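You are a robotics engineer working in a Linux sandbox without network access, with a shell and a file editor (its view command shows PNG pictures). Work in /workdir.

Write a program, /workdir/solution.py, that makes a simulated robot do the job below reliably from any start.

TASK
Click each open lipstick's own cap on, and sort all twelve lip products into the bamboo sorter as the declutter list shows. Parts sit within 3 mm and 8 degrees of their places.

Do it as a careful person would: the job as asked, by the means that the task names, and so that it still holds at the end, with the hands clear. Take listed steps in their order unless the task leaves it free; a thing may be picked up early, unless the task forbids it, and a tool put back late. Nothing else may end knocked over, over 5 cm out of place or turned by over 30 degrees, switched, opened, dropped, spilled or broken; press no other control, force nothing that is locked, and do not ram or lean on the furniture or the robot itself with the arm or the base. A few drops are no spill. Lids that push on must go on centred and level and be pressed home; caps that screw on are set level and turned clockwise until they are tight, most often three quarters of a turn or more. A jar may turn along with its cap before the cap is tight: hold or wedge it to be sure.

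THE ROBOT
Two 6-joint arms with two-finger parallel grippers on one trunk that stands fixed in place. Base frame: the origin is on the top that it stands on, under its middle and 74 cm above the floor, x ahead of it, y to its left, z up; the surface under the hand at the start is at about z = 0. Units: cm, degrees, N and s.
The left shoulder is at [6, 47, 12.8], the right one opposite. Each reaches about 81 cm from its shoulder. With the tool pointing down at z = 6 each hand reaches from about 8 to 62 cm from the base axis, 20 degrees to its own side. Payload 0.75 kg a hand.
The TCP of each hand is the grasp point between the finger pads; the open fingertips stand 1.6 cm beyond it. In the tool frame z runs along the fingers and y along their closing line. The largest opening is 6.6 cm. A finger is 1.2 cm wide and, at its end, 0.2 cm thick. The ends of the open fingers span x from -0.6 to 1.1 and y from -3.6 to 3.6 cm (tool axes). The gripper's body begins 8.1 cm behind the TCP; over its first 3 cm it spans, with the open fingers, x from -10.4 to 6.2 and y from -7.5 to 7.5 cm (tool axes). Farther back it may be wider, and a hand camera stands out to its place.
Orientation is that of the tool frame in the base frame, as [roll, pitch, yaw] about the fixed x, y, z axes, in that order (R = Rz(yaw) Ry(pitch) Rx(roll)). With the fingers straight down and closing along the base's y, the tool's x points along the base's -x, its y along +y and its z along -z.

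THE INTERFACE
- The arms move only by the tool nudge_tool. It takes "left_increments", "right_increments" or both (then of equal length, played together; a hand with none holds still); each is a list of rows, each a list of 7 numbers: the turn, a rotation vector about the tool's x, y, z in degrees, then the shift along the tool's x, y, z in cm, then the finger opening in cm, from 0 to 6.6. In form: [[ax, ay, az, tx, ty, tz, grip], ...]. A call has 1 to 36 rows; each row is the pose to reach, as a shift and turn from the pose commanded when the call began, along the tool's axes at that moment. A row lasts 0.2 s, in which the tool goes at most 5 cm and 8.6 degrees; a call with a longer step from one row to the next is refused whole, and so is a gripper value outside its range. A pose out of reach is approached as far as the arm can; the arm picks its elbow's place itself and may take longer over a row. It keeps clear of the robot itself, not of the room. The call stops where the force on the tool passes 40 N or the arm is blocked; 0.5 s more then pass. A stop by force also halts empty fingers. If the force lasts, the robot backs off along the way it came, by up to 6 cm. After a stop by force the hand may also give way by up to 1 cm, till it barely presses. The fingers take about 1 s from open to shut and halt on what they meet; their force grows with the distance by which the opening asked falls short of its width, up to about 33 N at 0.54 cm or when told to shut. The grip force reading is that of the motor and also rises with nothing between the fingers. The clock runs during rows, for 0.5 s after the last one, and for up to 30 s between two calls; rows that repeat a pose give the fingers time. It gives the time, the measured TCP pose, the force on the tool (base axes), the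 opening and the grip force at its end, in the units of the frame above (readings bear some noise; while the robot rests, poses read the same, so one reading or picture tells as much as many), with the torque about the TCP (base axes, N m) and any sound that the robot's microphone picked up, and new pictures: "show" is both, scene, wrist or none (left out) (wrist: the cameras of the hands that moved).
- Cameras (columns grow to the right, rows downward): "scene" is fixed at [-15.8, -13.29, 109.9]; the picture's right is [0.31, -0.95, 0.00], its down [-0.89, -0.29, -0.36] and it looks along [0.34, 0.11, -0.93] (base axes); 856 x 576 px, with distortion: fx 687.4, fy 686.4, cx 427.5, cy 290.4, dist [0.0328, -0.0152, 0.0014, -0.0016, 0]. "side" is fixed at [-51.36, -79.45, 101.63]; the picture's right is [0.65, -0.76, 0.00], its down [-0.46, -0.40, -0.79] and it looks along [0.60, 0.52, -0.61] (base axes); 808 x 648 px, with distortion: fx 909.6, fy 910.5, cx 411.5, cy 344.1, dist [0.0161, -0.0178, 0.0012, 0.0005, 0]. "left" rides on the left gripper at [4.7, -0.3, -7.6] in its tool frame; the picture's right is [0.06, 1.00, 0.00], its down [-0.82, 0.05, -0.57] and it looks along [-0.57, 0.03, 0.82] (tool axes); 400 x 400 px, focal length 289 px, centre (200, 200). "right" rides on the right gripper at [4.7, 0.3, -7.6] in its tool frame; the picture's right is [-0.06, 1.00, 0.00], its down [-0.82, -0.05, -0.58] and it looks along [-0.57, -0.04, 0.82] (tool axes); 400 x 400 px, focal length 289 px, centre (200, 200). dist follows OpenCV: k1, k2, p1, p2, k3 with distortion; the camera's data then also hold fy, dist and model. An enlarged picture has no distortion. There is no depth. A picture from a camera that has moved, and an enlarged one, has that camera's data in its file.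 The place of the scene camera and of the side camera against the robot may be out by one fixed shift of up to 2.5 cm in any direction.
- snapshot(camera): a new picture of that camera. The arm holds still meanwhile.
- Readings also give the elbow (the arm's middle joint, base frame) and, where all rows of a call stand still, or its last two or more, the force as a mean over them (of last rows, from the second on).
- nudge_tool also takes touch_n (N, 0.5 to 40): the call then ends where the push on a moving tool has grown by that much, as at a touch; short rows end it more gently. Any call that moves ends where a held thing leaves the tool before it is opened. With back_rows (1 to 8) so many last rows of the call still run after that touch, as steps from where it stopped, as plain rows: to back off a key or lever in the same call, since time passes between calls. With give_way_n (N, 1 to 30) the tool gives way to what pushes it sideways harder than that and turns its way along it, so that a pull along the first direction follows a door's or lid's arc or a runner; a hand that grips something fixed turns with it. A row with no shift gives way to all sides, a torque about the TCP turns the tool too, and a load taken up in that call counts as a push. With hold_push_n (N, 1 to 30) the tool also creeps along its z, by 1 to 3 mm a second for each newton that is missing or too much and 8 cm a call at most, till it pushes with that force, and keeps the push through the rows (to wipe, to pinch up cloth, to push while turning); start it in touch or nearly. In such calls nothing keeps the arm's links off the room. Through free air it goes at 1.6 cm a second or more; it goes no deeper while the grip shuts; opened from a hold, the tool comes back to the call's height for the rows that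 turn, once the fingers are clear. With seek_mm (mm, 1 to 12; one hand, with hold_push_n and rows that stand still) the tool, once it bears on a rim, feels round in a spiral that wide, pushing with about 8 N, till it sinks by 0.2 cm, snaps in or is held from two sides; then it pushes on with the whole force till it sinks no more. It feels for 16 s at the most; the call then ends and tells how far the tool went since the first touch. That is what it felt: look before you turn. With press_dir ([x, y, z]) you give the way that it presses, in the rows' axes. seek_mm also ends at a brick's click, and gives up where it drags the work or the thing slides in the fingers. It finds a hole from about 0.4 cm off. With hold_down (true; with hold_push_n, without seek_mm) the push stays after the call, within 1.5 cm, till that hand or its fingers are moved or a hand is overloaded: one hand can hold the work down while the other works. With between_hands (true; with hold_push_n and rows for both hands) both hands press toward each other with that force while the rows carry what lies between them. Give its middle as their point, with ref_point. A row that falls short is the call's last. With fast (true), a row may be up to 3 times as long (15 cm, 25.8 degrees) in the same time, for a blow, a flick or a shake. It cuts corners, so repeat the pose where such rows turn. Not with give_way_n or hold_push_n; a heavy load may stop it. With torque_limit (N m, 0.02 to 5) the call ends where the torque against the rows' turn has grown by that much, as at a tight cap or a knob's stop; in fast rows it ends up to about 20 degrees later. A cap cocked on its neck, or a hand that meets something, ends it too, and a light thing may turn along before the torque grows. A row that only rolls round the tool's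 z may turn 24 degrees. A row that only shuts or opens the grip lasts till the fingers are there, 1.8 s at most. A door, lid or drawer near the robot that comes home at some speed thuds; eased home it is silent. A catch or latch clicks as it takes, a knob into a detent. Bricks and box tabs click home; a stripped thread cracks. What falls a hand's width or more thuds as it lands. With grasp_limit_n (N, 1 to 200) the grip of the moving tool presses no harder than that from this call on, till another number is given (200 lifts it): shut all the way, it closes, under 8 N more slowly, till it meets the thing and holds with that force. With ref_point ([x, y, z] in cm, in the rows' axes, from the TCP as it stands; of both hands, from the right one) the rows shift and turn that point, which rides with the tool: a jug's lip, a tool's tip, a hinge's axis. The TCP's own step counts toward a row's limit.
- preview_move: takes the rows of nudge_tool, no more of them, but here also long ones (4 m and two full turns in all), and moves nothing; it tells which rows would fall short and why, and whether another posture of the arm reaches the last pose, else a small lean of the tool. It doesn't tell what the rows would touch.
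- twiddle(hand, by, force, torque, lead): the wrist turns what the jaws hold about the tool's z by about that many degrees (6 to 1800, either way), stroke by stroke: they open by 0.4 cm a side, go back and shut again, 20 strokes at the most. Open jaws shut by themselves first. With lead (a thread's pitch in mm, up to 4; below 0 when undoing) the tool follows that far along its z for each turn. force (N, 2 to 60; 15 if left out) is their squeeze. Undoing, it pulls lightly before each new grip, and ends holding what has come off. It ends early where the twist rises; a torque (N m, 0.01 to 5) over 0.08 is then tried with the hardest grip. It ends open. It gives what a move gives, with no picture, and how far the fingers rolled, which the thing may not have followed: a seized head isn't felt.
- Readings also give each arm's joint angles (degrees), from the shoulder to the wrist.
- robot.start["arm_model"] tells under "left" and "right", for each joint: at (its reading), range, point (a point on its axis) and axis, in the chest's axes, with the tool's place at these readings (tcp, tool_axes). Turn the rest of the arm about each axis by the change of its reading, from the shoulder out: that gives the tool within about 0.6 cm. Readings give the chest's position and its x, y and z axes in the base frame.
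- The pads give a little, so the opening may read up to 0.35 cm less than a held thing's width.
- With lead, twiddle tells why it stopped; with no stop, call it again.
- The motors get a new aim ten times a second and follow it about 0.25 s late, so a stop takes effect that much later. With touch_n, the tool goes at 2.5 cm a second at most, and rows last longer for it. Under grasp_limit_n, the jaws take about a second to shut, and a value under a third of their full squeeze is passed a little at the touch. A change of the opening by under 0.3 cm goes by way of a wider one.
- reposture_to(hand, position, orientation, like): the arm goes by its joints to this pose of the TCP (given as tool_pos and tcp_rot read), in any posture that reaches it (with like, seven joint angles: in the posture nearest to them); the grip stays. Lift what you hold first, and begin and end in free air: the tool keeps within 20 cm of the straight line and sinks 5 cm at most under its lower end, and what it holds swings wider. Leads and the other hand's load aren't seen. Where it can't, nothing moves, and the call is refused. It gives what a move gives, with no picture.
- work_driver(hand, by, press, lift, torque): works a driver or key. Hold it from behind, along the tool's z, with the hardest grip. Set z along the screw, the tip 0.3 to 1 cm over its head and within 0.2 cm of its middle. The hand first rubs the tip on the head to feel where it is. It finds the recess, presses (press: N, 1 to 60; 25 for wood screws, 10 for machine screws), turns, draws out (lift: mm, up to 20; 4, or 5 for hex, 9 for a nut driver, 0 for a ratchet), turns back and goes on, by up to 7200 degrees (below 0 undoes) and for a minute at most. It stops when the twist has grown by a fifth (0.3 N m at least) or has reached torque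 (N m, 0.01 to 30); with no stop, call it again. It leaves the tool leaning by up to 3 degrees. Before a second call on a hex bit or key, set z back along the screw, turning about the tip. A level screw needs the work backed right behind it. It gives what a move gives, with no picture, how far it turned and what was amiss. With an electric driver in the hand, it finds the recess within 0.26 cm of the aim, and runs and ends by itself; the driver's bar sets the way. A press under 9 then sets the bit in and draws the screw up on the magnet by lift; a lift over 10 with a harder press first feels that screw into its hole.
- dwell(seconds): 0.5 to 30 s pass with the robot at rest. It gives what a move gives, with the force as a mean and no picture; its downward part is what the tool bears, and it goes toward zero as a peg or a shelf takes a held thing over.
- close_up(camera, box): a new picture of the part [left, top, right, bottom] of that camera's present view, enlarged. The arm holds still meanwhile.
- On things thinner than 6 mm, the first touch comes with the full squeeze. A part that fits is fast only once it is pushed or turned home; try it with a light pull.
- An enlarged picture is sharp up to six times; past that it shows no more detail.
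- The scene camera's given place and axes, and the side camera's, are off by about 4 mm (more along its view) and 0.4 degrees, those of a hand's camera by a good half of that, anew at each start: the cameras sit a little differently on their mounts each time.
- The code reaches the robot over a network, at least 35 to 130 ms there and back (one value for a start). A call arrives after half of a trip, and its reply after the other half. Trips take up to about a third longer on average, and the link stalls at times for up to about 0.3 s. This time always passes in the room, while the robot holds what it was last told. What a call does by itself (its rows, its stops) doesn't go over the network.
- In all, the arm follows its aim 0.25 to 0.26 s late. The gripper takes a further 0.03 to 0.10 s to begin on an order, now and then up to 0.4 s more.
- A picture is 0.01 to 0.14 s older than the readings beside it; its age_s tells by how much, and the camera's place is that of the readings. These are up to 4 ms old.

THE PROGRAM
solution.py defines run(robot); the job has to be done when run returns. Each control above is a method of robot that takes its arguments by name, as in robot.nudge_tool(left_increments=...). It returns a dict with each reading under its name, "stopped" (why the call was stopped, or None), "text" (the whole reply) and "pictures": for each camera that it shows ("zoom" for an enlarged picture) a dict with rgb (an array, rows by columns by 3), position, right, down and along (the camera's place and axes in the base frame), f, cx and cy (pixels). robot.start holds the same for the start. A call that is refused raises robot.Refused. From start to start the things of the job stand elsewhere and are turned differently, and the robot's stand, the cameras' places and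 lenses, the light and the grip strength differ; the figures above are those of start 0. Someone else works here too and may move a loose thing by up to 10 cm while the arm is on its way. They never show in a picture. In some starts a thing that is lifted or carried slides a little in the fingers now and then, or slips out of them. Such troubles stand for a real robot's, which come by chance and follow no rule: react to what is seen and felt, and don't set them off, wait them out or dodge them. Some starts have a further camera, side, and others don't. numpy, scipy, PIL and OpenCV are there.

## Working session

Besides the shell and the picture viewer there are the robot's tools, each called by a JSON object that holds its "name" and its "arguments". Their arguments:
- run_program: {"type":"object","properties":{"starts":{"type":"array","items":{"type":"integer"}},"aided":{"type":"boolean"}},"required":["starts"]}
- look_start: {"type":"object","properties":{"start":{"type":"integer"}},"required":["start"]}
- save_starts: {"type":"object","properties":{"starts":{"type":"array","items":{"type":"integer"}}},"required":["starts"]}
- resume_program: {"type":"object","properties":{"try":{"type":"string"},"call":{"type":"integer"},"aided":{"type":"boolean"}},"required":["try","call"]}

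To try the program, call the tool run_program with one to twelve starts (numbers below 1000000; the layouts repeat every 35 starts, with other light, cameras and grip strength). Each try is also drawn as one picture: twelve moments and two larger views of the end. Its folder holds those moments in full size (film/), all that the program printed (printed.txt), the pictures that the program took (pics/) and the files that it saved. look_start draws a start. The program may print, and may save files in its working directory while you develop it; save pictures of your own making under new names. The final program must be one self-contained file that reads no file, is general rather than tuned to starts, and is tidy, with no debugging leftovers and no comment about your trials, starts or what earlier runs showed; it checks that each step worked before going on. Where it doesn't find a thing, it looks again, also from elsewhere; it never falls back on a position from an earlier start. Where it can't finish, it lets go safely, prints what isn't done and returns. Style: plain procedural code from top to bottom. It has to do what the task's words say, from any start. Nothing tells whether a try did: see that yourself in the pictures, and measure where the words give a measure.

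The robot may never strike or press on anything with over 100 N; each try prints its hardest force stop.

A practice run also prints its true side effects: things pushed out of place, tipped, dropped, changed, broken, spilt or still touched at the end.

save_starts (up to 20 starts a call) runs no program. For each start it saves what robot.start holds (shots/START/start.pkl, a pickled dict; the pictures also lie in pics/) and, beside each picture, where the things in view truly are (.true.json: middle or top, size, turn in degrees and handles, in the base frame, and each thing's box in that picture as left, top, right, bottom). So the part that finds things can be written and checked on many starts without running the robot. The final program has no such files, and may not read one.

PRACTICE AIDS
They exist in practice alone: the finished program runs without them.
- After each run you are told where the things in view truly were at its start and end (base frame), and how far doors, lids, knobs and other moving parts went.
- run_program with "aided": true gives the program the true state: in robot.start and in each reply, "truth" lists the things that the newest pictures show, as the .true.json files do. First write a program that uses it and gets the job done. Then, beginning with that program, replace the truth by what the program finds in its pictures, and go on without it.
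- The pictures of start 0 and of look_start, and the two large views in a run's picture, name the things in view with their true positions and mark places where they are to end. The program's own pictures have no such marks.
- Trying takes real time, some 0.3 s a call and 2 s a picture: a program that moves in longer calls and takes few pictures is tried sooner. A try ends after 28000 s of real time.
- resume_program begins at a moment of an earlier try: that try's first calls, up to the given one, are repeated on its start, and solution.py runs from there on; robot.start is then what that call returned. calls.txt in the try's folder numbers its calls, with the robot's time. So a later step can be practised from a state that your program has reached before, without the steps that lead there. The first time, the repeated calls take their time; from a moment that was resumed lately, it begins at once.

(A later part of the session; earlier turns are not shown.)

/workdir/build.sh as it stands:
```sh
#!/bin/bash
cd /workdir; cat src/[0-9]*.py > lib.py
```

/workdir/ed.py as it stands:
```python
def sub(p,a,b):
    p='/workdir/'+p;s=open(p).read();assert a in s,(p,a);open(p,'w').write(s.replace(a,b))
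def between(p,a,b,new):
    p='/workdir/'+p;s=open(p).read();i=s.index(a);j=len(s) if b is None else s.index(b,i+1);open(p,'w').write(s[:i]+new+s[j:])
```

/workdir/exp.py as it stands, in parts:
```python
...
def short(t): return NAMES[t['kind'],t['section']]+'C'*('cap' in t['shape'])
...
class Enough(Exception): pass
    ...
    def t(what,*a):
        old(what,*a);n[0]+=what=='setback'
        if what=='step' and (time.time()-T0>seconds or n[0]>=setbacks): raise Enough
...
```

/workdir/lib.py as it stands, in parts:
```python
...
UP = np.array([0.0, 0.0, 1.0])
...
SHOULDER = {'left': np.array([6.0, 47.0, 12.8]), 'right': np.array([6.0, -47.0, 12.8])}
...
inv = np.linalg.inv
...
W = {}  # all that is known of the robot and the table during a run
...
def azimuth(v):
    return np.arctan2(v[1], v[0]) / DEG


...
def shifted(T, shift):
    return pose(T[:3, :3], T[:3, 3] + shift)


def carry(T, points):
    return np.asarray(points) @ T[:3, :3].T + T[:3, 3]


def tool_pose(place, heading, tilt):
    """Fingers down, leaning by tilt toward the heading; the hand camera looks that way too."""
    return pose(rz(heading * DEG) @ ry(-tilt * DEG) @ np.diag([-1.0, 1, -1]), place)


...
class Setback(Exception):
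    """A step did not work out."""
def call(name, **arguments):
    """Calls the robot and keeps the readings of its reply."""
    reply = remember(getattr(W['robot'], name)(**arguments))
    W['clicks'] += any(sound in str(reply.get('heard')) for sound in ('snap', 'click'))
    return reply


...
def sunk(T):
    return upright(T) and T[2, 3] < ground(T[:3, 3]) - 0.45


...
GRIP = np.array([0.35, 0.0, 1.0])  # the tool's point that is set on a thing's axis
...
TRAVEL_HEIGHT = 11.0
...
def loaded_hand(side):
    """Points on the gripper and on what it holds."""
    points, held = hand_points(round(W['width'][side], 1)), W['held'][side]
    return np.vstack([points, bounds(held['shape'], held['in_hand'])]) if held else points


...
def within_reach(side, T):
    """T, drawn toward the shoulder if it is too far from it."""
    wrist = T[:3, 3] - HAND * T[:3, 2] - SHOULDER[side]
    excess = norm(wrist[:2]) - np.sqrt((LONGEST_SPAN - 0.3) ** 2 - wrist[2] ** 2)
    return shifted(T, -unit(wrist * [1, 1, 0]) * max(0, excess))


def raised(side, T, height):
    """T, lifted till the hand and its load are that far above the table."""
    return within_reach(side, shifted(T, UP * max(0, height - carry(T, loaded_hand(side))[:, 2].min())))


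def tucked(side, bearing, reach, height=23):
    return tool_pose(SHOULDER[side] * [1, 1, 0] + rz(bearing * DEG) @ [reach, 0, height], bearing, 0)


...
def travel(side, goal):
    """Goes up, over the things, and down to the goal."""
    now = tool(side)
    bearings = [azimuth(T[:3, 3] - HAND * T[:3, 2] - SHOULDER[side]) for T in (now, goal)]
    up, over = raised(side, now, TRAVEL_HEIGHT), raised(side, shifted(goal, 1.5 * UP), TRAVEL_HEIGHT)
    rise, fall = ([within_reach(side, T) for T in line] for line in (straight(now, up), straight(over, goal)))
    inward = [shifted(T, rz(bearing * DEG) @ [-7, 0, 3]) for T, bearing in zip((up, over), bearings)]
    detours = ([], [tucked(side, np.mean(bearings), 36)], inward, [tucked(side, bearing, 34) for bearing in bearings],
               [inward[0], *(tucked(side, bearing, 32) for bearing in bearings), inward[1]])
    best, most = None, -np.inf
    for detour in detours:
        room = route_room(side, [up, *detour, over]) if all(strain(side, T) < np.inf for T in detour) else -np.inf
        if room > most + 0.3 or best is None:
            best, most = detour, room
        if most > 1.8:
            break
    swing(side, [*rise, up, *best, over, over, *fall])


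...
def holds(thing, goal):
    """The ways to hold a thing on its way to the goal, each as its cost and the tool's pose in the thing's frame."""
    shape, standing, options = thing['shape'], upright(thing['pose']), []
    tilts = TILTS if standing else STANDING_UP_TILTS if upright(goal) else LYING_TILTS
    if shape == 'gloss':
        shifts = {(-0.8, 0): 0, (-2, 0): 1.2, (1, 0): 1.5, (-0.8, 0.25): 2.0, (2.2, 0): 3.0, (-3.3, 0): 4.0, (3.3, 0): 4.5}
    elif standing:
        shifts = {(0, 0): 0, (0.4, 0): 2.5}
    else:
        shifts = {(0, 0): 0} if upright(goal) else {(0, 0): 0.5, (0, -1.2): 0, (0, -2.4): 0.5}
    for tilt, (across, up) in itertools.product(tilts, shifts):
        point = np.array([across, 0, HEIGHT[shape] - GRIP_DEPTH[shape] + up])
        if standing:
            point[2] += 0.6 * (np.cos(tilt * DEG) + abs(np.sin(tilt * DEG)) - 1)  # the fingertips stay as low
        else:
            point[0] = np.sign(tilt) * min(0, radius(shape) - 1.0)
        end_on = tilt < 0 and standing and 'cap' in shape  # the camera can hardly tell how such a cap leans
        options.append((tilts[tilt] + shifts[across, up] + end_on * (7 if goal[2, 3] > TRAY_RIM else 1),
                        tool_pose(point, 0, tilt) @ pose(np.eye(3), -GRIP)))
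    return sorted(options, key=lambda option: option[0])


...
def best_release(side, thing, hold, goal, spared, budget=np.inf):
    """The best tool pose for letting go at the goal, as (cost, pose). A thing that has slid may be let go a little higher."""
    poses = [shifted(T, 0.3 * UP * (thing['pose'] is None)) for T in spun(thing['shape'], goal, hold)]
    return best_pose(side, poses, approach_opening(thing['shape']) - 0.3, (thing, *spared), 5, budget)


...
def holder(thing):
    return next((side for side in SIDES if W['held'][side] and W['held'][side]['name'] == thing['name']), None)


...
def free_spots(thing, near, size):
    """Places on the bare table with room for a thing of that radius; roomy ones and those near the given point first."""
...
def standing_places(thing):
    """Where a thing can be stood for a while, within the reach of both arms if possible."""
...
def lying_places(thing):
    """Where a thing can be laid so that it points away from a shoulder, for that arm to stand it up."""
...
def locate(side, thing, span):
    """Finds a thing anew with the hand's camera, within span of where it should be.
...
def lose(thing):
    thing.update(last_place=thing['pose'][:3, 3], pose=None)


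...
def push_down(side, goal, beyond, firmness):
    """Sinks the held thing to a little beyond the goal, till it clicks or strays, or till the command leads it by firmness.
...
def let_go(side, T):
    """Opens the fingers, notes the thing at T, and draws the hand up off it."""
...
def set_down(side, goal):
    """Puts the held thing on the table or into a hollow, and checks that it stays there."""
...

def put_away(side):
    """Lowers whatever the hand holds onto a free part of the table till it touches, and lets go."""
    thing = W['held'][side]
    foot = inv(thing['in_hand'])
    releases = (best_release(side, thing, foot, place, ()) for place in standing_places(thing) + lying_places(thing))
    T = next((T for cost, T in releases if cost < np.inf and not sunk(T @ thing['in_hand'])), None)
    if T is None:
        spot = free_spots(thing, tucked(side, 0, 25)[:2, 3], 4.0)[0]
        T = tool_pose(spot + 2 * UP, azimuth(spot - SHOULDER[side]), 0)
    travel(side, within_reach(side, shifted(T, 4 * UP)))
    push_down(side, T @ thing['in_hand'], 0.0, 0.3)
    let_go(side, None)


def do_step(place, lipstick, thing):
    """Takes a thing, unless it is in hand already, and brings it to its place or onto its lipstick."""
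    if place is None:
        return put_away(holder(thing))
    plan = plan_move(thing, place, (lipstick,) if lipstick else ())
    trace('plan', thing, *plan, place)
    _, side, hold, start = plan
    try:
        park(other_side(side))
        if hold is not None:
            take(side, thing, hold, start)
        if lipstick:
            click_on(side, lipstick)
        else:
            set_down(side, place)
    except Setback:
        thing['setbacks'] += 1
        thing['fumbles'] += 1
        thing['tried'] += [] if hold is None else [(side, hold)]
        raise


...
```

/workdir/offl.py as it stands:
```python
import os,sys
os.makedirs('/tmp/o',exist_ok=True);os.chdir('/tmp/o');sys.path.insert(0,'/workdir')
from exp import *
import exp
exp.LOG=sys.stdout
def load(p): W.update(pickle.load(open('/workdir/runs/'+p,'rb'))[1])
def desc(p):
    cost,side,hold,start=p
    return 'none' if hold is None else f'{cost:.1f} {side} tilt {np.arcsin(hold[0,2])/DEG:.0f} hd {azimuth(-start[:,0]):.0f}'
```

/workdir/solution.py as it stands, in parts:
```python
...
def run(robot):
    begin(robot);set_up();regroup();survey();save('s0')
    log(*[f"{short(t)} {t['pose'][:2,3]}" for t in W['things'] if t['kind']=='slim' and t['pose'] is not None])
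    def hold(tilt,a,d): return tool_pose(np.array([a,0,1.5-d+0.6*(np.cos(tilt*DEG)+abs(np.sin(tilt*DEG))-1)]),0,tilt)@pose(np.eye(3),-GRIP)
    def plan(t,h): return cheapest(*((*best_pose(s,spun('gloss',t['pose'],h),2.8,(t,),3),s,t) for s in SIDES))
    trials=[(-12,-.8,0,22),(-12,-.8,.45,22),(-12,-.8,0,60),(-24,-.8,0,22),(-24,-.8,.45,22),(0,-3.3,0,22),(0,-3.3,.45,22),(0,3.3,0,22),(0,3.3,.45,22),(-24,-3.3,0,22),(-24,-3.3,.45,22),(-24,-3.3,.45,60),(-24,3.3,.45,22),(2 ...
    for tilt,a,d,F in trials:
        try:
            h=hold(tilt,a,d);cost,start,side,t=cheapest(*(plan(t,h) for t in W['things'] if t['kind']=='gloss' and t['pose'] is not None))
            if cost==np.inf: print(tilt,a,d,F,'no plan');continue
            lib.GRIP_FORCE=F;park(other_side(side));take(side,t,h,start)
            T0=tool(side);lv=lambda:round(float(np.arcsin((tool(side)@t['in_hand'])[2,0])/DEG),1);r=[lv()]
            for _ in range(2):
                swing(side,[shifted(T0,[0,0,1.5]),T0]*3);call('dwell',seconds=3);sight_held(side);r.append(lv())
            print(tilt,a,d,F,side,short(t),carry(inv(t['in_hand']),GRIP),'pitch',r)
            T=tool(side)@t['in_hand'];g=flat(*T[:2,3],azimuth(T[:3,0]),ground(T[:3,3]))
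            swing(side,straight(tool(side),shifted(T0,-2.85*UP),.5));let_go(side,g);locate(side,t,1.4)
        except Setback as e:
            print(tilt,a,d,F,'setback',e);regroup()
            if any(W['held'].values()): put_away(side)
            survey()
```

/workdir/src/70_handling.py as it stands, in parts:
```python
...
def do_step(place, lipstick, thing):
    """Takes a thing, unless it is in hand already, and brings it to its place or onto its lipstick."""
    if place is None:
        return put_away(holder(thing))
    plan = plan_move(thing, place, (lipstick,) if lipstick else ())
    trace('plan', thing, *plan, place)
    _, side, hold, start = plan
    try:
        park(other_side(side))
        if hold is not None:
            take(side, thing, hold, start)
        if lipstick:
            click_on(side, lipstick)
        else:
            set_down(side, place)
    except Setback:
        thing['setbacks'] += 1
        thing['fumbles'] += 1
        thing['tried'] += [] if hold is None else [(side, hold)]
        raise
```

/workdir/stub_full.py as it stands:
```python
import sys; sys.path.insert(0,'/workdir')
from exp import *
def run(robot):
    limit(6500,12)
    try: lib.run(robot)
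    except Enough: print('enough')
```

View /workdir/v/a.png

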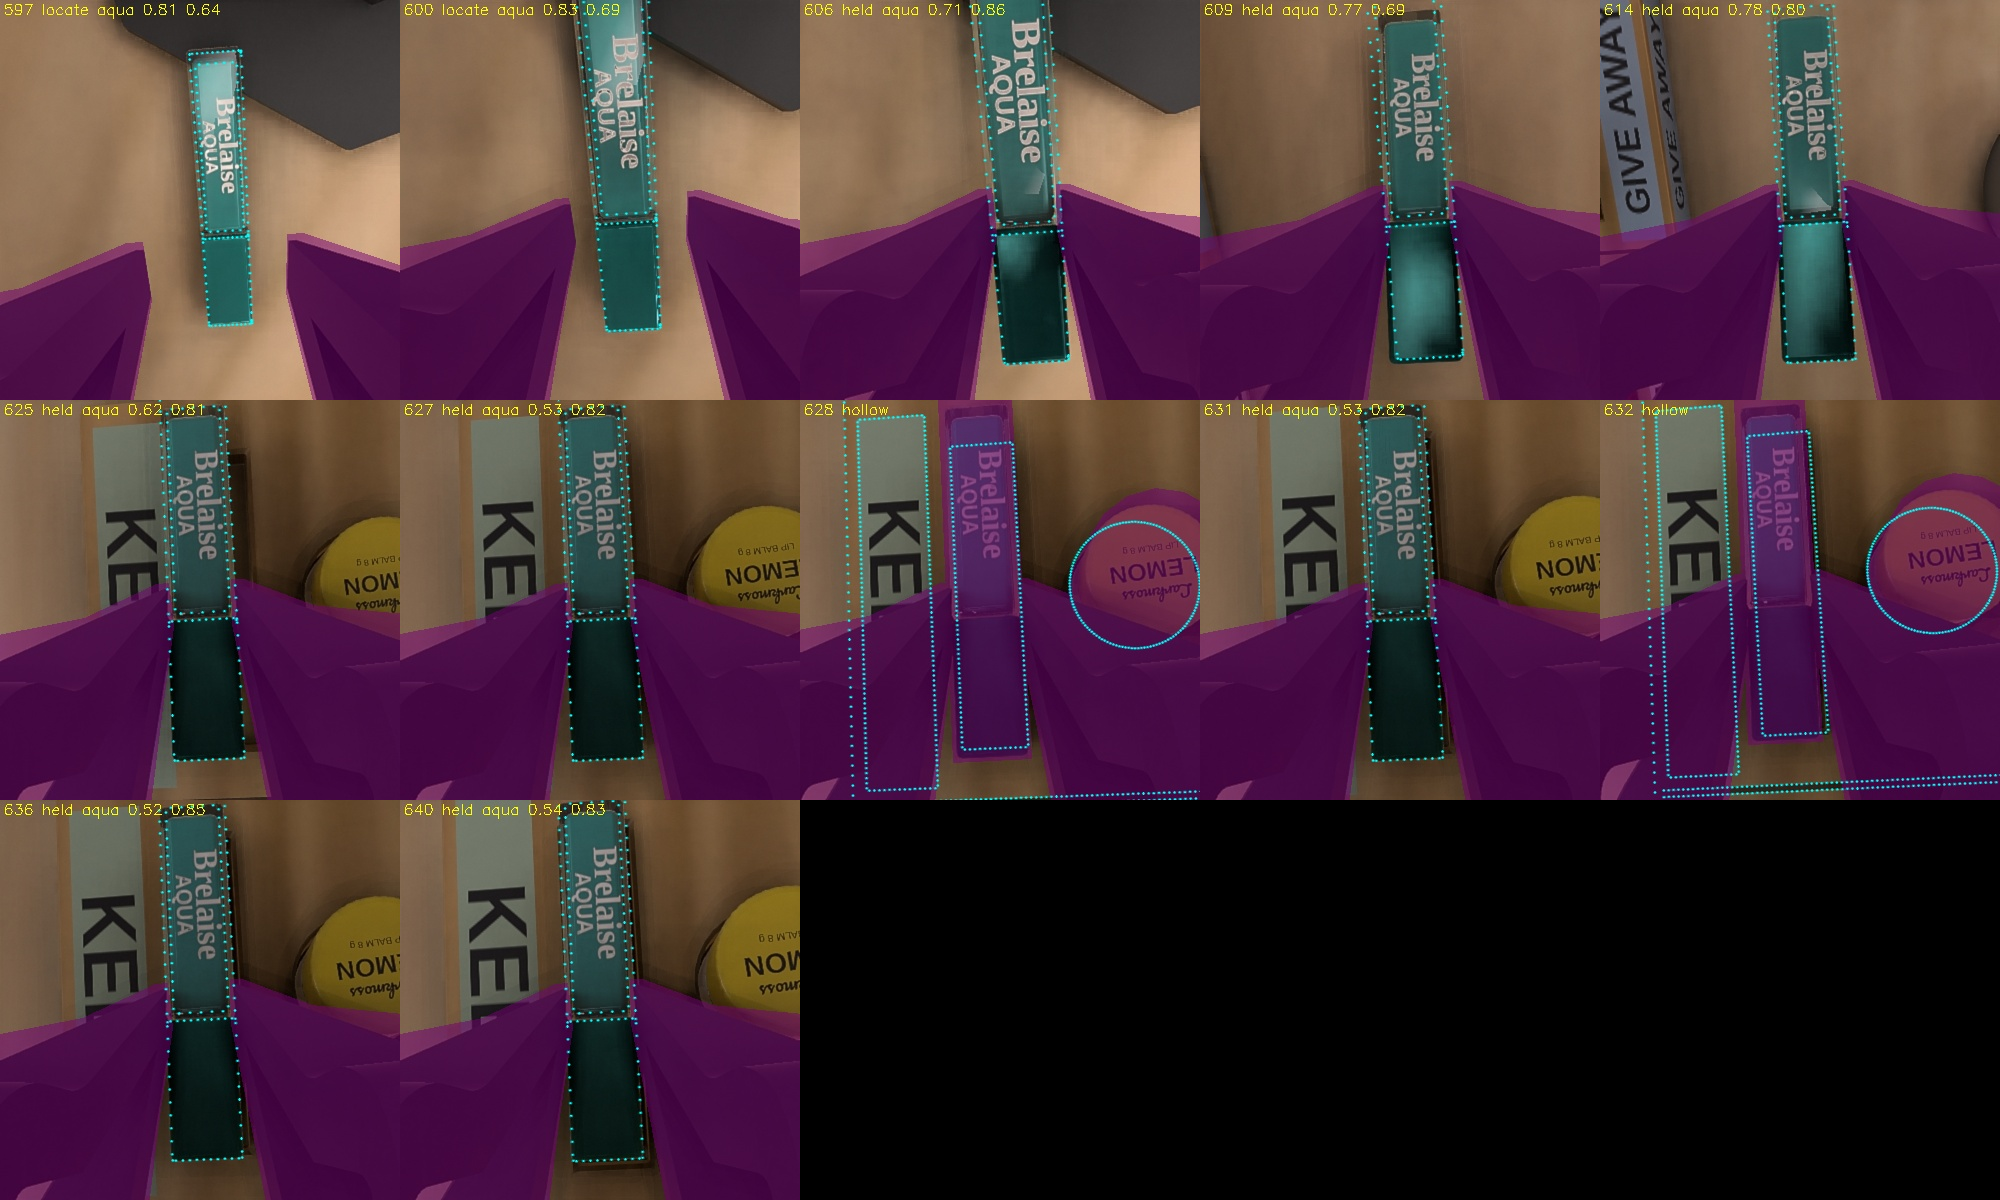

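```bash
cd /workdir; python3 - <<'E'
s=open('solution.py').read()
s=s.replace("    trials=[","    trials=[(-12,-.8,0,22,'aqua'),(-12,-.8,0,22,'aqua'),(-12,-.8,0,60,'aqua'),(-12,-.8,.45,22,'aqua'),(-12,-.8,0,22,0),(-24,-3.3,0,22,0),(-24,-3.3,0,22,0),(-24,-3.3,.45,22,0),(-24,-3.3,0,60,0),(0,-3.3,0,22,0),(0,3.3,0,22,0),(-12,-2,0,22,0)]\n    _=[")
s=s.replace("for tilt,a,d,F in","for tilt,a,d,F,nm in").replace("if t['kind']=='gloss' and t['pose'] is not None","if t['kind']=='gloss' and t['pose'] is not None and nm in(0,short(t))")
s=s.replace("call('dwell',seconds=3)","call('dwell',seconds=8)")
open('solution.py','w').write(s)
E
```

```text
(no output)
```

{"name": "run_program", "arguments": {"starts": [166,148]}}

```text
start 166: the program ran to its end; ended at 532 s after 235 calls; force stops 0; side effects: none; picture: runs/042_start166/film.png
truly, at the start (base frame, cm): slim wine lipstick middle [35.6, 38.4, 4.8], turned -90.0 degrees; slim sand lipstick middle [35.6, 47.6, 4.8], turned -90.0 degrees; slim tangerine lipstick middle [30.4, 43.0, 4.8], turned -90.0 degrees; toffee lipstick middle [39.0, 54.4, 3.4], turned -83.0 degrees; magenta lipstick middle [18.4, 32.9, 3.4], turned -107.0 degrees; grape lipstick middle [41.3, 39.3, 3.4], turned 26.0 degrees; lemon balm pot middle [24.0, -21.8, 1.6], turned 83.0 degrees; blueberry balm pot middle [48.2, -17.1, 1.2], turned 32.0 degrees; lime balm pot middle [31.5, -18.6, 1.6], turned -92.0 degrees; square aqua gloss middle [5.1, -33.4, 0.9], turned 120.0 degrees; square ruby gloss middle [6.9, 9.9, 0.9], turned 179.0 degrees; square amber gloss middle [26.1, -44.1, 0.9], turned 13.0 degrees; slim wine lipstick cap middle [21.6, 39.9, 2.1], turned 69.0 degrees; slim sand lipstick cap middle [46.6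, 40.0, 2.1], turned -20.0 degrees; slim tangerine lipstick cap middle [39.7, 46.1, 2.1], turned 68.0 degrees; toffee lipstick cap middle [39.2, 33.0, 1.9], turned 126.0 degrees
truly, at the end (base frame, cm): slim wine lipstick middle [35.6, 38.4, 4.8], turned -90.0 degrees; slim sand lipstick middle [35.6, 47.6, 4.8], turned -90.0 degrees; slim tangerine lipstick middle [30.4, 43.0, 4.8], turned -90.0 degrees; toffee lipstick middle [39.0, 54.4, 3.4], turned -83.0 degrees; magenta lipstick middle [18.4, 32.9, 3.4], turned -107.0 degrees; grape lipstick middle [41.3, 39.3, 3.4], turned 26.0 degrees; lemon balm pot middle [24.0, -21.8, 1.6], turned 83.0 degrees; blueberry balm pot middle [48.2, -17.1, 1.2], turned 32.0 degrees; lime balm pot middle [31.5, -18.6, 1.6], turned -92.0 degrees; square aqua gloss middle [5.1, -33.4, 0.9], turned 120.0 degrees; square ruby gloss middle [6.9, 10.3, 0.9], turned 179.0 degrees; square amber gloss middle [22.2, -44.6, 0.9], turned 11.0 degrees; slim wine lipstick cap middle [21.6, 39.9, 2.1], turned 69.0 degrees; slim sand lipstick cap middle [46.6, 40.0, 2.1], turned -20.0 degrees; slim tangerine lipstick cap middle [39.7, 46.1, 2.1], turned 68.0 degrees; toffee lipstick cap middle [39.2, 33.0, 1.9], turned 126.0 degrees
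-12 -0.8 0 22 no plan
-12 -0.8 0 22 no plan
-12 -0.8 0 60 no plan
-12 -0.8 0.45 22 no plan
-12 -0.8 0 22 right amber [-1.04 -0.01  1.4 ] pitch [-3.7, -3.4, -4.4]
-24 -3.3 0 22 right amber [-3.41 -0.01  1.47] pitch [-2.4, -3.4, -3.1]
-24 -3.3 0 22 right amber [-3.63 -0.01  1.39] pitch [-2.5, -4.3, -5.0]
-24 -3.3 0.45 22 right amber [-3.4  -0.02  0.86] pitch [-2.0, -2.6, -4.3]
-24 -3.3 0 60 right amber [-3.46 -0.02  1.32] pitch [-2.2, -3.0, -4.6]
0 -3.3 0 22 left ruby [-3.31  0.04  1.2 ] pitch [-1.3, -2.5, -2.2]
0 3.3 0 22 right amber [3.12 0.   1.42] pitch [-4.2, -5.1, -5.0]
-12 -2 0 22 right amber [-2.04 -0.02  1.24] pitch [-0.6, -1.2, -2.9]

start 148: the program ran to its end; ended at 493 s after 218 calls; force stops 0; side effects: none; picture: runs/042_start148/film.png
truly, at the start (base frame, cm): slim wine lipstick middle [40.6, 33.4, 4.8], turned -90.0 degrees; slim sand lipstick middle [40.6, 42.6, 4.8], turned -90.0 degrees; slim tangerine lipstick middle [35.4, 38.0, 4.8], turned -90.0 degrees; toffee lipstick middle [47.9, 53.5, 3.4], turned 60.0 degrees; magenta lipstick middle [14.0, 19.0, 3.4], turned 18.0 degrees; grape lipstick middle [12.3, 34.9, 3.4], turned -14.0 degrees; lemon balm pot middle [48.6, -45.2, 1.2], turned 167.0 degrees; blueberry balm pot middle [13.6, -17.0, 1.2], turned -31.0 degrees; lime balm pot middle [41.8, -22.6, 1.6], turned -157.0 degrees; square aqua gloss middle [23.5, -46.1, 0.9], turned -27.0 degrees; square ruby gloss middle [51.1, -24.7, 0.9], turned 32.0 degrees; square amber gloss middle [14.2, -35.0, 0.9], turned -166.0 degrees; slim wine lipstick cap middle [25.8, 41.2, 2.1], turned -155.0 degrees; slim sand lipstick cap middle [23.2, 25.5, 2.1], turned -117.0 degrees; slim tangerine lipstick cap middle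 [20.1, 13.1, 2.1], turned -108.0 degrees; toffee lipstick cap middle [19.8, 19.0, 1.9], turned 6.0 degrees
truly, at the end (base frame, cm): slim wine lipstick middle [40.6, 33.4, 4.8], turned -90.0 degrees; slim sand lipstick middle [40.6, 42.6, 4.8], turned -90.0 degrees; slim tangerine lipstick middle [35.4, 38.0, 4.8], turned -90.0 degrees; toffee lipstick middle [47.9, 53.5, 3.4], turned 60.0 degrees; magenta lipstick middle [14.0, 19.0, 3.4], turned 18.0 degrees; grape lipstick middle [12.3, 34.9, 3.4], turned -14.0 degrees; lemon balm pot middle [48.6, -45.2, 1.2], turned 167.0 degrees; blueberry balm pot middle [13.6, -17.0, 1.2], turned -31.0 degrees; lime balm pot middle [41.8, -22.6, 1.6], turned -157.0 degrees; square aqua gloss middle [20.3, -46.1, 0.9], turned -27.0 degrees; square ruby gloss middle [51.1, -24.7, 0.9], turned 32.0 degrees; square amber gloss middle [14.2, -35.0, 0.9], turned -166.0 degrees; slim wine lipstick cap middle [25.8, 41.2, 2.1], turned -155.0 degrees; slim sand lipstick cap middle [23.2, 25.5, 2.1], turned -117.0 degrees; slim tangerine lipstick cap middle [20.1, 13.1, 2.1], turned -108.0 degrees; toffee lipstick cap middle [19.8, 19.0, 1.9], turned 6.0 degrees
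-12 -0.8 0 22 right aqua [-0.91  0.01  1.41] pitch [-2.5, -3.1, -3.1]
-12 -0.8 0 22 right aqua [-0.98  0.01  1.58] pitch [-1.7, -2.1, -2.2]
-12 -0.8 0 60 right aqua [-1.17  0.01  1.49] pitch [-1.9, -5.6, -5.9]
-12 -0.8 0.45 22 right aqua [-0.62  0.01  1.06] pitch [-1.1, -1.9, -1.9]
-12 -0.8 0 22 right aqua [-0.96  0.01  1.43] pitch [-2.6, -3.0, -2.3]
-24 -3.3 0 22 no plan
-24 -3.3 0 22 no plan
-24 -3.3 0.45 22 no plan
-24 -3.3 0 60 no plan
0 -3.3 0 22 right aqua [ 3.43 -0.01  1.56] pitch [3.9, 9.9, 12.3]
0 3.3 0 22 right aqua [3.33 0.01 1.5 ] pitch [3.2, 8.3, 12.6]
-12 -2 0 22 no plan
```

```bash
cd /workdir; export OMP_NUM_THREADS=1 OPENBLAS_NUM_THREADS=1; cat > p.py <<'E'
from ed import *
f='src/60_planning.py'
sub(f,'''        shifts = {(-0.8, 0): 0, (-2, 0): 1.2, (1, 0): 1.5, (-0.8, 0.25): 2.0, (2.2, 0): 3.0, (-3.3, 0): 4.0, (3.3, 0): 4.5}
''','''        shifts = {(-0.8, 0): 0, (1, 0): 1.5, (-2, 0): 2.0, (-0.8, 0.25): 2.5}
        if not sunk(goal):  # held by an end it droops, which does no harm where it is just laid down
            shifts |= {(-0.8, -0.4): -0.2, (-2, -0.4): 1.0, (2.2, -0.4): 2.0, (-3.3, -0.4): 3.0, (3.3, -0.4): 3.5,
                       (-3.3, 0): 6.0, (3.3, 0): 6.5}
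''')
sub(f,'''def raised(side, T, height):
    """T, lifted till the hand and its load are that far above the table."""
    return within_reach(side, shifted(T, UP * max(0, height - carry(T, loaded_hand(side))[:, 2].min())))
''','''def raised(side, T):
    """T, lifted till the hand and its load clear all things; a gloss that is held off its middle gets room to droop."""
    held, height = W['held'][side], TRAVEL_HEIGHT
    if held and held['shape'] == 'gloss':
        height += 1.5 * abs(carry(inv(held['in_hand']), GRIP)[0])
    return within_reach(side, shifted(T, UP * max(0, height - carry(T, loaded_hand(side))[:, 2].min())))
''')
sub(f,"raised(side, now, TRAVEL_HEIGHT), raised(side, shifted(goal, 1.5 * UP), TRAVEL_HEIGHT)","raised(side, now), raised(side, shifted(goal, 1.5 * UP))")
f='src/70_handling.py'
between(f,'def put_away(side):','def do_step(','''def lower_at(side, T):
    """Lowers the hand to T, or till its load touches, and lets go."""
    place = T @ W['held'][side]['in_hand']
    travel(side, within_reach(side, shifted(T, 3 * UP)))
    push_down(side, place, 0.1, 0.3)
    let_go(side, place)


def lay_down(side, goal):
    """Lays the held gloss on the table, which levels it, and checks that it is there."""
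    thing = W['held'][side]
    cost, T = best_release(side, thing, inv(thing['in_hand']), goal, ())
    if cost == np.inf:
        raise Setback(f"{thing['name']} cannot be laid down as it is held")
    lower_at(side, T)
    locate(side, thing, 1.4)


def put_away(side):
    """Puts whatever the hand holds, however it sits in the fingers, on a free part of the table."""
    thing = W['held'][side]
    places = [place for place in standing_places(thing) + lying_places(thing) if not sunk(place)]
    releases = (best_release(side, thing, inv(thing['in_hand']), place, ()) for place in places)
    T = next((T for cost, T in releases if cost < np.inf), None)
    if T is None:
        spot = free_spots(thing, tucked(side, 0, 25)[:2, 3], 4.0)[0]
        T = tool_pose(spot, azimuth(spot - SHOULDER[side]), 0)
        T = shifted(T, -UP * carry(T, loaded_hand(side))[:, 2].min())
    lower_at(side, T)
    lose(thing)


''')
sub(f,'''        else:
            set_down(side, place)
''','''        elif thing['shape'] == 'gloss' and not sunk(place):
            lay_down(side, place)
        else:
            set_down(side, place)
''')
E
python3 p.py; ./build.sh; grep -n "raised(" lib.py; cat t_plan.py
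```

```text
1308:def raised(side, T):
1344:    up, over = raised(side, now), raised(side, shifted(goal, 1.5 * UP))
import os,sys
from offl import *
L={**pickle.load(open('/workdir/lay0.pkl','rb')),**pickle.load(open('/workdir/lay1.pkl','rb'))}
def layout(s):
    W.clear();load('027_start1/'+[f for f in os.listdir('/workdir/runs/027_start1') if f.endswith('.pkl')][0]);W.update(pickle.loads(pickle.dumps(L[s])))
    W.update(table=W['sorter'],held=dict.fromkeys(SIDES),calibration={x:np.zeros(23) for x in SIDES},width={x:3 for x in SIDES})
    for t in W['things']: t.update(tried=[],setbacks=0,fumbles=0,cleared=False)
    if s==33: by('grape')['pose']=flat(22.3,23.4,-87)@pose(ry(90*DEG),[-3.4,0,.985])
    for t in W['things']:
        if t['pose'] is None: t['pose']=flat(*free_spots(t,np.array([30,42.]),1)[0])
OUT=[]
def ftake(side,thing,hold,start):
    thing.update(in_hand=inv(hold),pose=None);W['held'][side]=thing
def fset(side,goal):
    t=W['held'][side];W['held'][side]=None;t['pose']=goal
def fclick(side,l):
    c=W['held'][side];W['held'][side]=None;l['shape']=l['kind'];W['things']=[t for t in W['things'] if t is not c]
def ftrace(w,*a):
    if w=='plan':
        t,cost,side,hold,start,place=a;tilt=round(np.arctan2(hold[0,2],-hold[2,2])/DEG)
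        OUT.append(f"{short(t)[:3]+'C'*('cap' in t['shape'])}:{side[0]}{tilt}"+(f'({cost:.0f})' if cost>3 else '')+(f'lean{np.arcsin(start[2,1])/DEG:.0f}@{hold[0,3]:.1f}' if abs(start[2,1])>.1 else ''))
lib.park=lambda s:0;lib.take=ftake;lib.set_down=fset;lib.click_on=fclick;lib.trace=ftrace
def why(side,T,t):
    p=carry(T,hand_points(approach_opening(t['shape'])))
    return f"st {strain(side,T):.1f}/{strain(side,shifted(T,3*UP)):.1f} q {(joints_for(side,T)/DEG).round()} th {room_to_things(p,(t,)):.1f} gr {room_to_ground(p):.1f} fu {room_to_furniture(side,T,hand_points(approach_opening(t['shape']))):.1f} cr {crowding(side,T,approach_opening(t['shape']),(t,)):.1f}"
def simulate():
    for i in range(40):
        step=choose_step()
        if step[0] is None: break
        do_step(*step)
if __name__=='__main__':
  for s in map(int,sys.argv[1:]):
    layout(s);OUT.clear();t0=time.time();simulate()
    print(s,f'{time.time()-t0:.0f}s',len(OUT),' '.join(o for o in OUT if o[-2:] not in('l0','r0') and o[-3:] not in ('l12','r12','l22','r22')),'LEFT',[short(t) for t in W['things'] if not is_sorted(t)],flush=True)
```

```bash
cd /workdir; export OMP_NUM_THREADS=1 OPENBLAS_NUM_THREADS=1; cat > p.py <<'E'
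from ed import *
f='src/70_handling.py'
sub(f,'''        return put_away(holder(thing))
''','''        put_away(holder(thing))
        raise Setback(f"{thing['name']} had to be put down")
''')
sub('t_plan.py',"lib.park=lambda s:0;","lib.permitted=lambda *a:True;lib.lay_down=fset;lib.park=lambda s:0;")
sub('t_plan.py',"""+(f'({cost:.0f})' if cost>3 else '')""","""+(f'({cost:.0f})' if cost>3 else '')+(f'@{carry(hold,GRIP)[0]:.1f},{carry(hold,GRIP)[2]:.1f}' if t['shape']=='gloss' and abs(carry(hold,GRIP)[0])>1 else '')""")
E
python3 p.py; ./build.sh; (timeout 560 python3 t_plan.py 8 9 10 12 0 1 2 3 4 5 6 7 11 14 15 17 18 > /tmp/p1.txt 2>&1 &); timeout 560 python3 t_plan.py 13 16 21 26 19 20 22 23 24 25 27 28 29 30 31 32 33 34 2>&1; sleep 5; cat /tmp/p1.txt
```

```text
13 7s 19 sanC:l30(3) tan:l30(4) LEFT []
16 22s 21 rub:r30(6)@-2.0,1.7 tan:l30 LEFT []
21 13s 19 graC:l30(5) aqu:r30(4) tof:l-12 LEFT []
26 78s 20 aqu:r-12 LEFT []
19 5s 20 gra:r30(3) tan:l30 LEFT []
20 12s 19 graC:l22(3) aqu:r12(4) tan:l30(4) LEFT []
22 6s 21 tan:l30 LEFT []
23 9s 19 lem:r30(4) tan:l37(5) LEFT []
24 180s 20 graC:l30(4) mag:l-90 mag:l62(4) aqu:r22(5) lem:r30(4) tan:l37(5) LEFT []
25 5s 21 tan:l30 LEFT []
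27 6s 18 gra:l30 LEFT []
28 9s 20 gra:l37(5) tan:l30 LEFT []
29 6s 20 tan:l30 LEFT []
30 11s 20 lem:r30(4) tan:l37(5) LEFT []
31 11s 19 lem:r30(4) tan:l37(5) LEFT []
32 5s 19 gra:l37(5) tan:l30 LEFT []
33 14s 19 gra:l68(4) aqu:r22(4) lem:r30(5) tan:l37(5) LEFT []
34 105s 23 tanC:l-90 tanC:l62(4) tan:l37(5) LEFT []
8 13s 20 amb:r22(3) gra:l37(6) tan:l30 LEFT []
9 5s 20 lem:r-12 tan:l30 LEFT []
10 352s 19 magC:l37(6) mag:l37(5) tan:l30(4) aqu:r22(10)lean18@-0.9 LEFT []
12 15s 18 lem:r-24(6) tan:l30(4) LEFT []
0 70s 19 graC:l30(4) tan:l30(4) gra:l30(4) LEFT []
1 8s 21 tan:l30 LEFT []
2 6s 20 gra:l37(5) tan:l30 LEFT []
3 8s 20 gra:r37(5) tan:l30 LEFT []
4 6s 21 tan:l30 LEFT []
5 7s 21 tan:l30 LEFT []
6 7s 19 aqu:r22(3) lem:r30(4) tan:l37(5) LEFT []
```

```bash
cd /workdir; export OMP_NUM_THREADS=1 OPENBLAS_NUM_THREADS=1; sleep 20; tail -3 /tmp/p1.txt; pgrep -f t_plan; (timeout 500 python3 t_plan.py 7 15 > /tmp/p2.txt 2>&1 &);  timeout 500 python3 t_plan.py 11 14 17 18; cat /tmp/p2.txt
```

```text
4 6s 21 tan:l30 LEFT []
5 7s 21 tan:l30 LEFT []
6 7s 19 aqu:r22(3) lem:r30(4) tan:l37(5) LEFT []
26323
26325
11 153s 23 mag:l90 mag:l62 gra:l-90 gra:r62 tan:l30 LEFT []
14 8s 19 aqu:r37(6) tan:l30 LEFT []
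17 5s 20 tan:l30 LEFT []
18 7s 21 tan:l30 LEFT []
7 82s 20 graC:l-78 graC:r62 rub:r30(4) lem:r30(5) tan:l37(5) LEFT []
15 15s 19 graC:l22(3) gra:l-12 tan:l30(4) LEFT []
```

```bash
cd /workdir; pkill -f t_plan; cp stub_full.py solution.py
```

```text
(no output)
```

{"name": "run_program", "arguments": {"starts": [150,147,149,152]}}

```text
start 150: the program ran to its end; ended at 1648 s after 914 calls; force stops 0; side effects: none; picture: runs/043_start150/film.png
truly, at the start (base frame, cm): slim wine lipstick middle [35.1, 28.2, 4.8], turned -92.0 degrees; slim sand lipstick middle [35.3, 37.4, 4.8], turned -92.0 degrees; slim tangerine lipstick middle [30.0, 32.9, 4.8], turned -92.0 degrees; toffee lipstick middle [16.8, 12.4, 3.4], turned 95.0 degrees; magenta lipstick middle [11.0, 32.4, 3.4], turned -176.0 degrees; grape lipstick middle [41.2, 15.4, 3.4], turned -39.0 degrees; lemon balm pot middle [36.4, -31.3, 1.6], turned 18.0 degrees; blueberry balm pot middle [8.9, -19.2, 1.2], turned -71.0 degrees; lime balm pot middle [24.8, -37.0, 1.6], turned -179.0 degrees; square aqua gloss middle [19.0, -47.4, 0.9], turned -82.0 degrees; square ruby gloss middle [28.5, -47.9, 0.9], turned -174.0 degrees; square amber gloss middle [49.0, -43.6, 0.9], turned 31.0 degrees; slim wine lipstick cap middle [44.2, 29.6, 2.1], turned -90.0 degrees; slim sand lipstick cap middle [38.3, 25.0, 2.1], turned -46.0 degrees; slim tangerine lipstick cap middle [26.4, 40.7, 2.1], turned -78.0 degrees; toffee lipstick cap middle [46.5, 24.3, 1.9], turned -100.0 degrees
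truly, at the end (base frame, cm): slim wine lipstick middle [35.0, 14.0, 4.9], turned -110.0 degrees; slim sand lipstick middle [35.0, 1.2, 4.9], turned -133.0 degrees; slim tangerine lipstick middle [35.0, -11.6, 4.9], turned -97.0 degrees; toffee lipstick middle [35.1, 8.0, 4.2], turned 113.0 degrees; magenta lipstick middle [35.1, -4.8, 4.2], turned -49.0 degrees; grape lipstick middle [35.1, -17.5, 4.2], turned -92.0 degrees; lemon balm pot middle [30.1, 10.9, 3.3], turned 60.0 degrees; blueberry balm pot middle [30.1, -1.7, 3.3], turned -113.0 degrees; lime balm pot middle [30.1, -14.5, 3.3], turned -161.0 degrees; square aqua gloss middle [25.6, 10.9, 3.2], turned -90.0 degrees; square ruby gloss middle [25.6, -1.6, 3.2], turned -90.0 degrees; square amber gloss middle [25.5, -14.4, 3.2], turned 90.0 degrees; slim wine lipstick cap middle [35.0, 14.0, 7.5], turned -122.0 degrees; slim sand lipstick cap middle [35.0, 1.2, 7.5], turned -64.0 degrees; slim tangerine lipstick cap middle [35.0, -11.6, 7.5], turned -97.0 degrees; toffee lipstick cap middle [35.1, 8.0, 6.2], turned -71.0 degrees
Setback: the MAYBE wide lipstick is not where it was
Setback: the GIVE AWAY wide lipstick's cap is not where it was
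Setback: the GIVE AWAY gloss cannot be brought to its place as it is held
Setback: the GIVE AWAY gloss cannot be brought to its place as it is held
Setback: the sorter is not where it was
All six caps are on and all twelve products are in the sorter.

start 147: the program ran to its end; ended at 952 s after 617 calls; force stops 0; side effects: none; picture: runs/043_start147/film.png
truly, at the start (base frame, cm): slim wine lipstick middle [40.6, 28.4, 4.8], turned -90.0 degrees; slim sand lipstick middle [40.6, 37.6, 4.8], turned -90.0 degrees; slim tangerine lipstick middle [35.4, 33.0, 4.8], turned -90.0 degrees; toffee lipstick middle [24.1, 21.8, 3.4], turned 88.0 degrees; magenta lipstick middle [59.7, 27.3, 3.4], turned 144.0 degrees; grape lipstick middle [23.0, 3.1, 3.4], turned 1.0 degrees; lemon balm pot middle [28.6, -42.1, 1.6], turned -169.0 degrees; blueberry balm pot middle [20.7, -49.2, 1.2], turned 104.0 degrees; lime balm pot middle [28.5, -36.8, 1.6], turned 2.0 degrees; square aqua gloss middle [33.1, -29.4, 1.3], turned 42.0 degrees; square ruby gloss middle [49.9, -28.3, 0.9], turned 32.0 degrees; square amber gloss middle [8.1, -15.8, 0.9], turned 124.0 degrees; slim wine lipstick cap middle [22.2, 33.2, 2.1], turned 160.0 degrees; slim sand lipstick cap middle [21.9, 16.6, 2.1], turned -51.0 degrees; slim tangerine lipstick cap middle [19.3, -8.1, 2.1], turned 89.0 degrees; toffee lipstick cap middle [44.9, 36.0, 1.9], turned -13.0 degrees
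truly, at the end (base frame, cm): slim wine lipstick middle [40.1, 14.0, 4.9], turned -108.0 degrees; slim sand lipstick middle [40.1, 1.2, 4.9], turned -133.0 degrees; slim tangerine lipstick middle [40.1, -11.6, 4.9], turned -109.0 degrees; toffee lipstick middle [40.1, 8.0, 4.2], turned 107.0 degrees; grape lipstick middle [40.1, -17.6, 4.2], turned -29.0 degrees; lemon balm pot middle [35.1, 10.9, 3.3], turned 161.0 degrees; blueberry balm pot middle [35.0, -1.8, 3.3], turned 158.0 degrees; lime balm pot middle [35.0, -14.6, 3.3], turned -40.0 degrees; square aqua gloss middle [30.5, 11.1, 3.2], turned 90.0 degrees; square ruby gloss middle [30.6, -1.9, 3.2], turned 90.0 degrees; square amber gloss middle [30.5, -14.5, 3.2], turned 90.0 degrees; slim wine lipstick cap middle [40.1, 14.0, 7.5], turned -85.0 degrees; slim sand lipstick cap middle [40.1, 1.2, 7.5], turned -34.0 degrees; slim tangerine lipstick cap middle [40.1, -11.6, 7.5], turned 119.0 degrees; toffee lipstick cap middle [40.1, 8.0, 6.2], turned -42.0 degrees; magenta lipstick cap middle [40.1, -4.8, 6.2], turned 145.0 degrees
Setback: the GIVE AWAY wide lipstick is not where it was
All six caps are on and all twelve products are in the sorter.

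start 149: the program ran to its end; ended at 1655 s after 1165 calls; force stops 0; side effects: none; picture: runs/043_start149/film.png
truly, at the start (base frame, cm): slim wine lipstick middle [40.6, 33.4, 4.8], turned -90.0 degrees; slim sand lipstick middle [40.6, 42.6, 4.8], turned -90.0 degrees; slim tangerine lipstick middle [35.4, 38.0, 4.8], turned -90.0 degrees; toffee lipstick middle [55.6, 39.8, 3.4], turned -179.0 degrees; magenta lipstick middle [19.6, 27.6, 3.4], turned -28.0 degrees; grape lipstick middle [22.3, 7.9, 3.4], turned 90.0 degrees; lemon balm pot middle [18.3, -41.3, 1.2], turned -164.0 degrees; blueberry balm pot middle [36.5, -48.7, 1.2], turned 177.0 degrees; lime balm pot middle [48.2, -32.4, 1.2], turned -17.0 degrees; square aqua gloss middle [16.3, -28.3, 0.9], turned -128.0 degrees; square ruby gloss middle [38.1, -32.1, 1.3], turned -168.0 degrees; square amber gloss middle [21.8, -9.2, 0.9], turned -89.0 degrees; slim wine lipstick cap middle [34.1, 52.4, 2.1], turned 54.0 degrees; slim sand lipstick cap middle [23.2, 40.6, 2.1], turned -71.0 degrees; slim tangerine lipstick cap middle [49.4, 31.2, 2.1], turned 105.0 degrees; toffee lipstick cap middle [46.2, 27.7, 1.9], turned -156.0 degrees
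truly, at the end (base frame, cm): slim wine lipstick middle [40.0, 19.1, 4.9], turned -108.0 degrees; slim sand lipstick middle [40.0, 6.2, 4.9], turned -146.0 degrees; slim tangerine lipstick middle [40.0, -6.6, 4.9], turned -131.0 degrees; toffee lipstick middle [40.0, 13.0, 4.2], turned 152.0 degrees; magenta lipstick middle [40.0, 0.2, 4.2], turned 1.0 degrees; grape lipstick middle [40.1, -12.5, 4.2], turned 60.0 degrees; lemon balm pot middle [35.1, 16.0, 3.3], turned -86.0 degrees; blueberry balm pot middle [35.1, 3.3, 3.3], turned -141.0 degrees; lime balm pot middle [35.2, -9.5, 3.3], turned 3.0 degrees; square aqua gloss middle [30.6, 15.9, 3.2], turned -89.0 degrees; square ruby gloss middle [30.6, 3.3, 3.2], turned -90.0 degrees; square amber gloss middle [30.7, -9.5, 3.2], turned -90.0 degrees; slim wine lipstick cap middle [40.0, 19.1, 7.5], turned 60.0 degrees; slim sand lipstick cap middle [40.0, 6.2, 7.5], turned -115.0 degrees; slim tangerine lipstick cap middle [40.0, -6.6, 7.5], turned 76.0 degrees; toffee lipstick cap middle [40.0, 13.0, 6.2], turned -76.0 degrees
Setback: the KEEP wide lipstick's cap is not where it was
Setback: the MAYBE gloss does not go into its place
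Setback: the GIVE AWAY gloss does not go into its place
Setback: the GIVE AWAY gloss does not go into its place
Setback: the GIVE AWAY gloss does not go into its place
All six caps are on and all twelve products are in the sorter.

start 152: the program ran to its end; ended at 989 s after 666 calls; force stops 0; side effects: none; picture: runs/043_start152/film.png
truly, at the start (base frame, cm): slim wine lipstick middle [35.6, 28.4, 4.8], turned -90.0 degrees; slim sand lipstick middle [35.6, 37.6, 4.8], turned -90.0 degrees; slim tangerine lipstick middle [30.4, 33.0, 4.8], turned -90.0 degrees; toffee lipstick middle [30.1, 47.3, 3.4], turned -18.0 degrees; magenta lipstick middle [16.8, 1.4, 3.4], turned -100.0 degrees; grape lipstick middle [17.7, 15.0, 3.4], turned 155.0 degrees; lemon balm pot middle [10.9, -35.6, 1.2], turned -157.0 degrees; blueberry balm pot middle [36.3, -30.0, 1.6], turned -11.0 degrees; lime balm pot middle [5.5, -17.8, 1.2], turned -76.0 degrees; square aqua gloss middle [10.9, 0.1, 0.9], turned -94.0 degrees; square ruby gloss middle [36.8, -53.0, 0.9], turned 166.0 degrees; square amber gloss middle [52.5, -32.9, 0.9], turned 110.0 degrees; slim wine lipstick cap middle [21.1, 32.2, 2.1], turned -137.0 degrees; slim sand lipstick cap middle [32.3, 20.1, 2.1], turned -76.0 degrees; slim tangerine lipstick cap middle [16.9, 25.3, 2.1], turned -159.0 degrees; toffee lipstick cap middle [41.6, 43.3, 1.9], turned -137.0 degrees
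truly, at the end (base frame, cm): slim wine lipstick middle [35.1, 14.0, 4.9], turned -109.0 degrees; slim sand lipstick middle [35.0, 1.3, 4.9], turned -132.0 degrees; slim tangerine lipstick middle [35.1, -11.6, 4.9], turned -97.0 degrees; toffee lipstick middle [35.0, 8.0, 4.2], turned -13.0 degrees; magenta lipstick middle [35.0, -4.7, 4.2], turned -130.0 degrees; grape lipstick middle [35.1, -17.6, 4.2], turned 112.0 degrees; lemon balm pot middle [30.1, 11.1, 3.3], turned -8.0 degrees; blueberry balm pot middle [30.0, -1.8, 3.3], turned 18.0 degrees; lime balm pot middle [30.0, -14.5, 3.3], turned -118.0 degrees; square aqua gloss middle [25.7, 10.9, 3.2], turned -91.0 degrees; square ruby gloss middle [25.5, -1.7, 3.2], turned -90.0 degrees; square amber gloss middle [25.6, -14.5, 3.2], turned -90.0 degrees; slim wine lipstick cap middle [35.1, 14.0, 7.5], turned -25.0 degrees; slim sand lipstick cap middle [35.0, 1.3, 7.5], turned -45.0 degrees; slim tangerine lipstick cap middle [35.1, -11.6, 7.5], turned -129.0 degrees; toffee lipstick cap middle [35.0, 8.0, 6.2], turned -179.0 degrees
Setback: the GIVE AWAY gloss cannot be brought to its place as it is held
Setback: the right arm did not follow
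All six caps are on and all twelve products are in the sorter.
```

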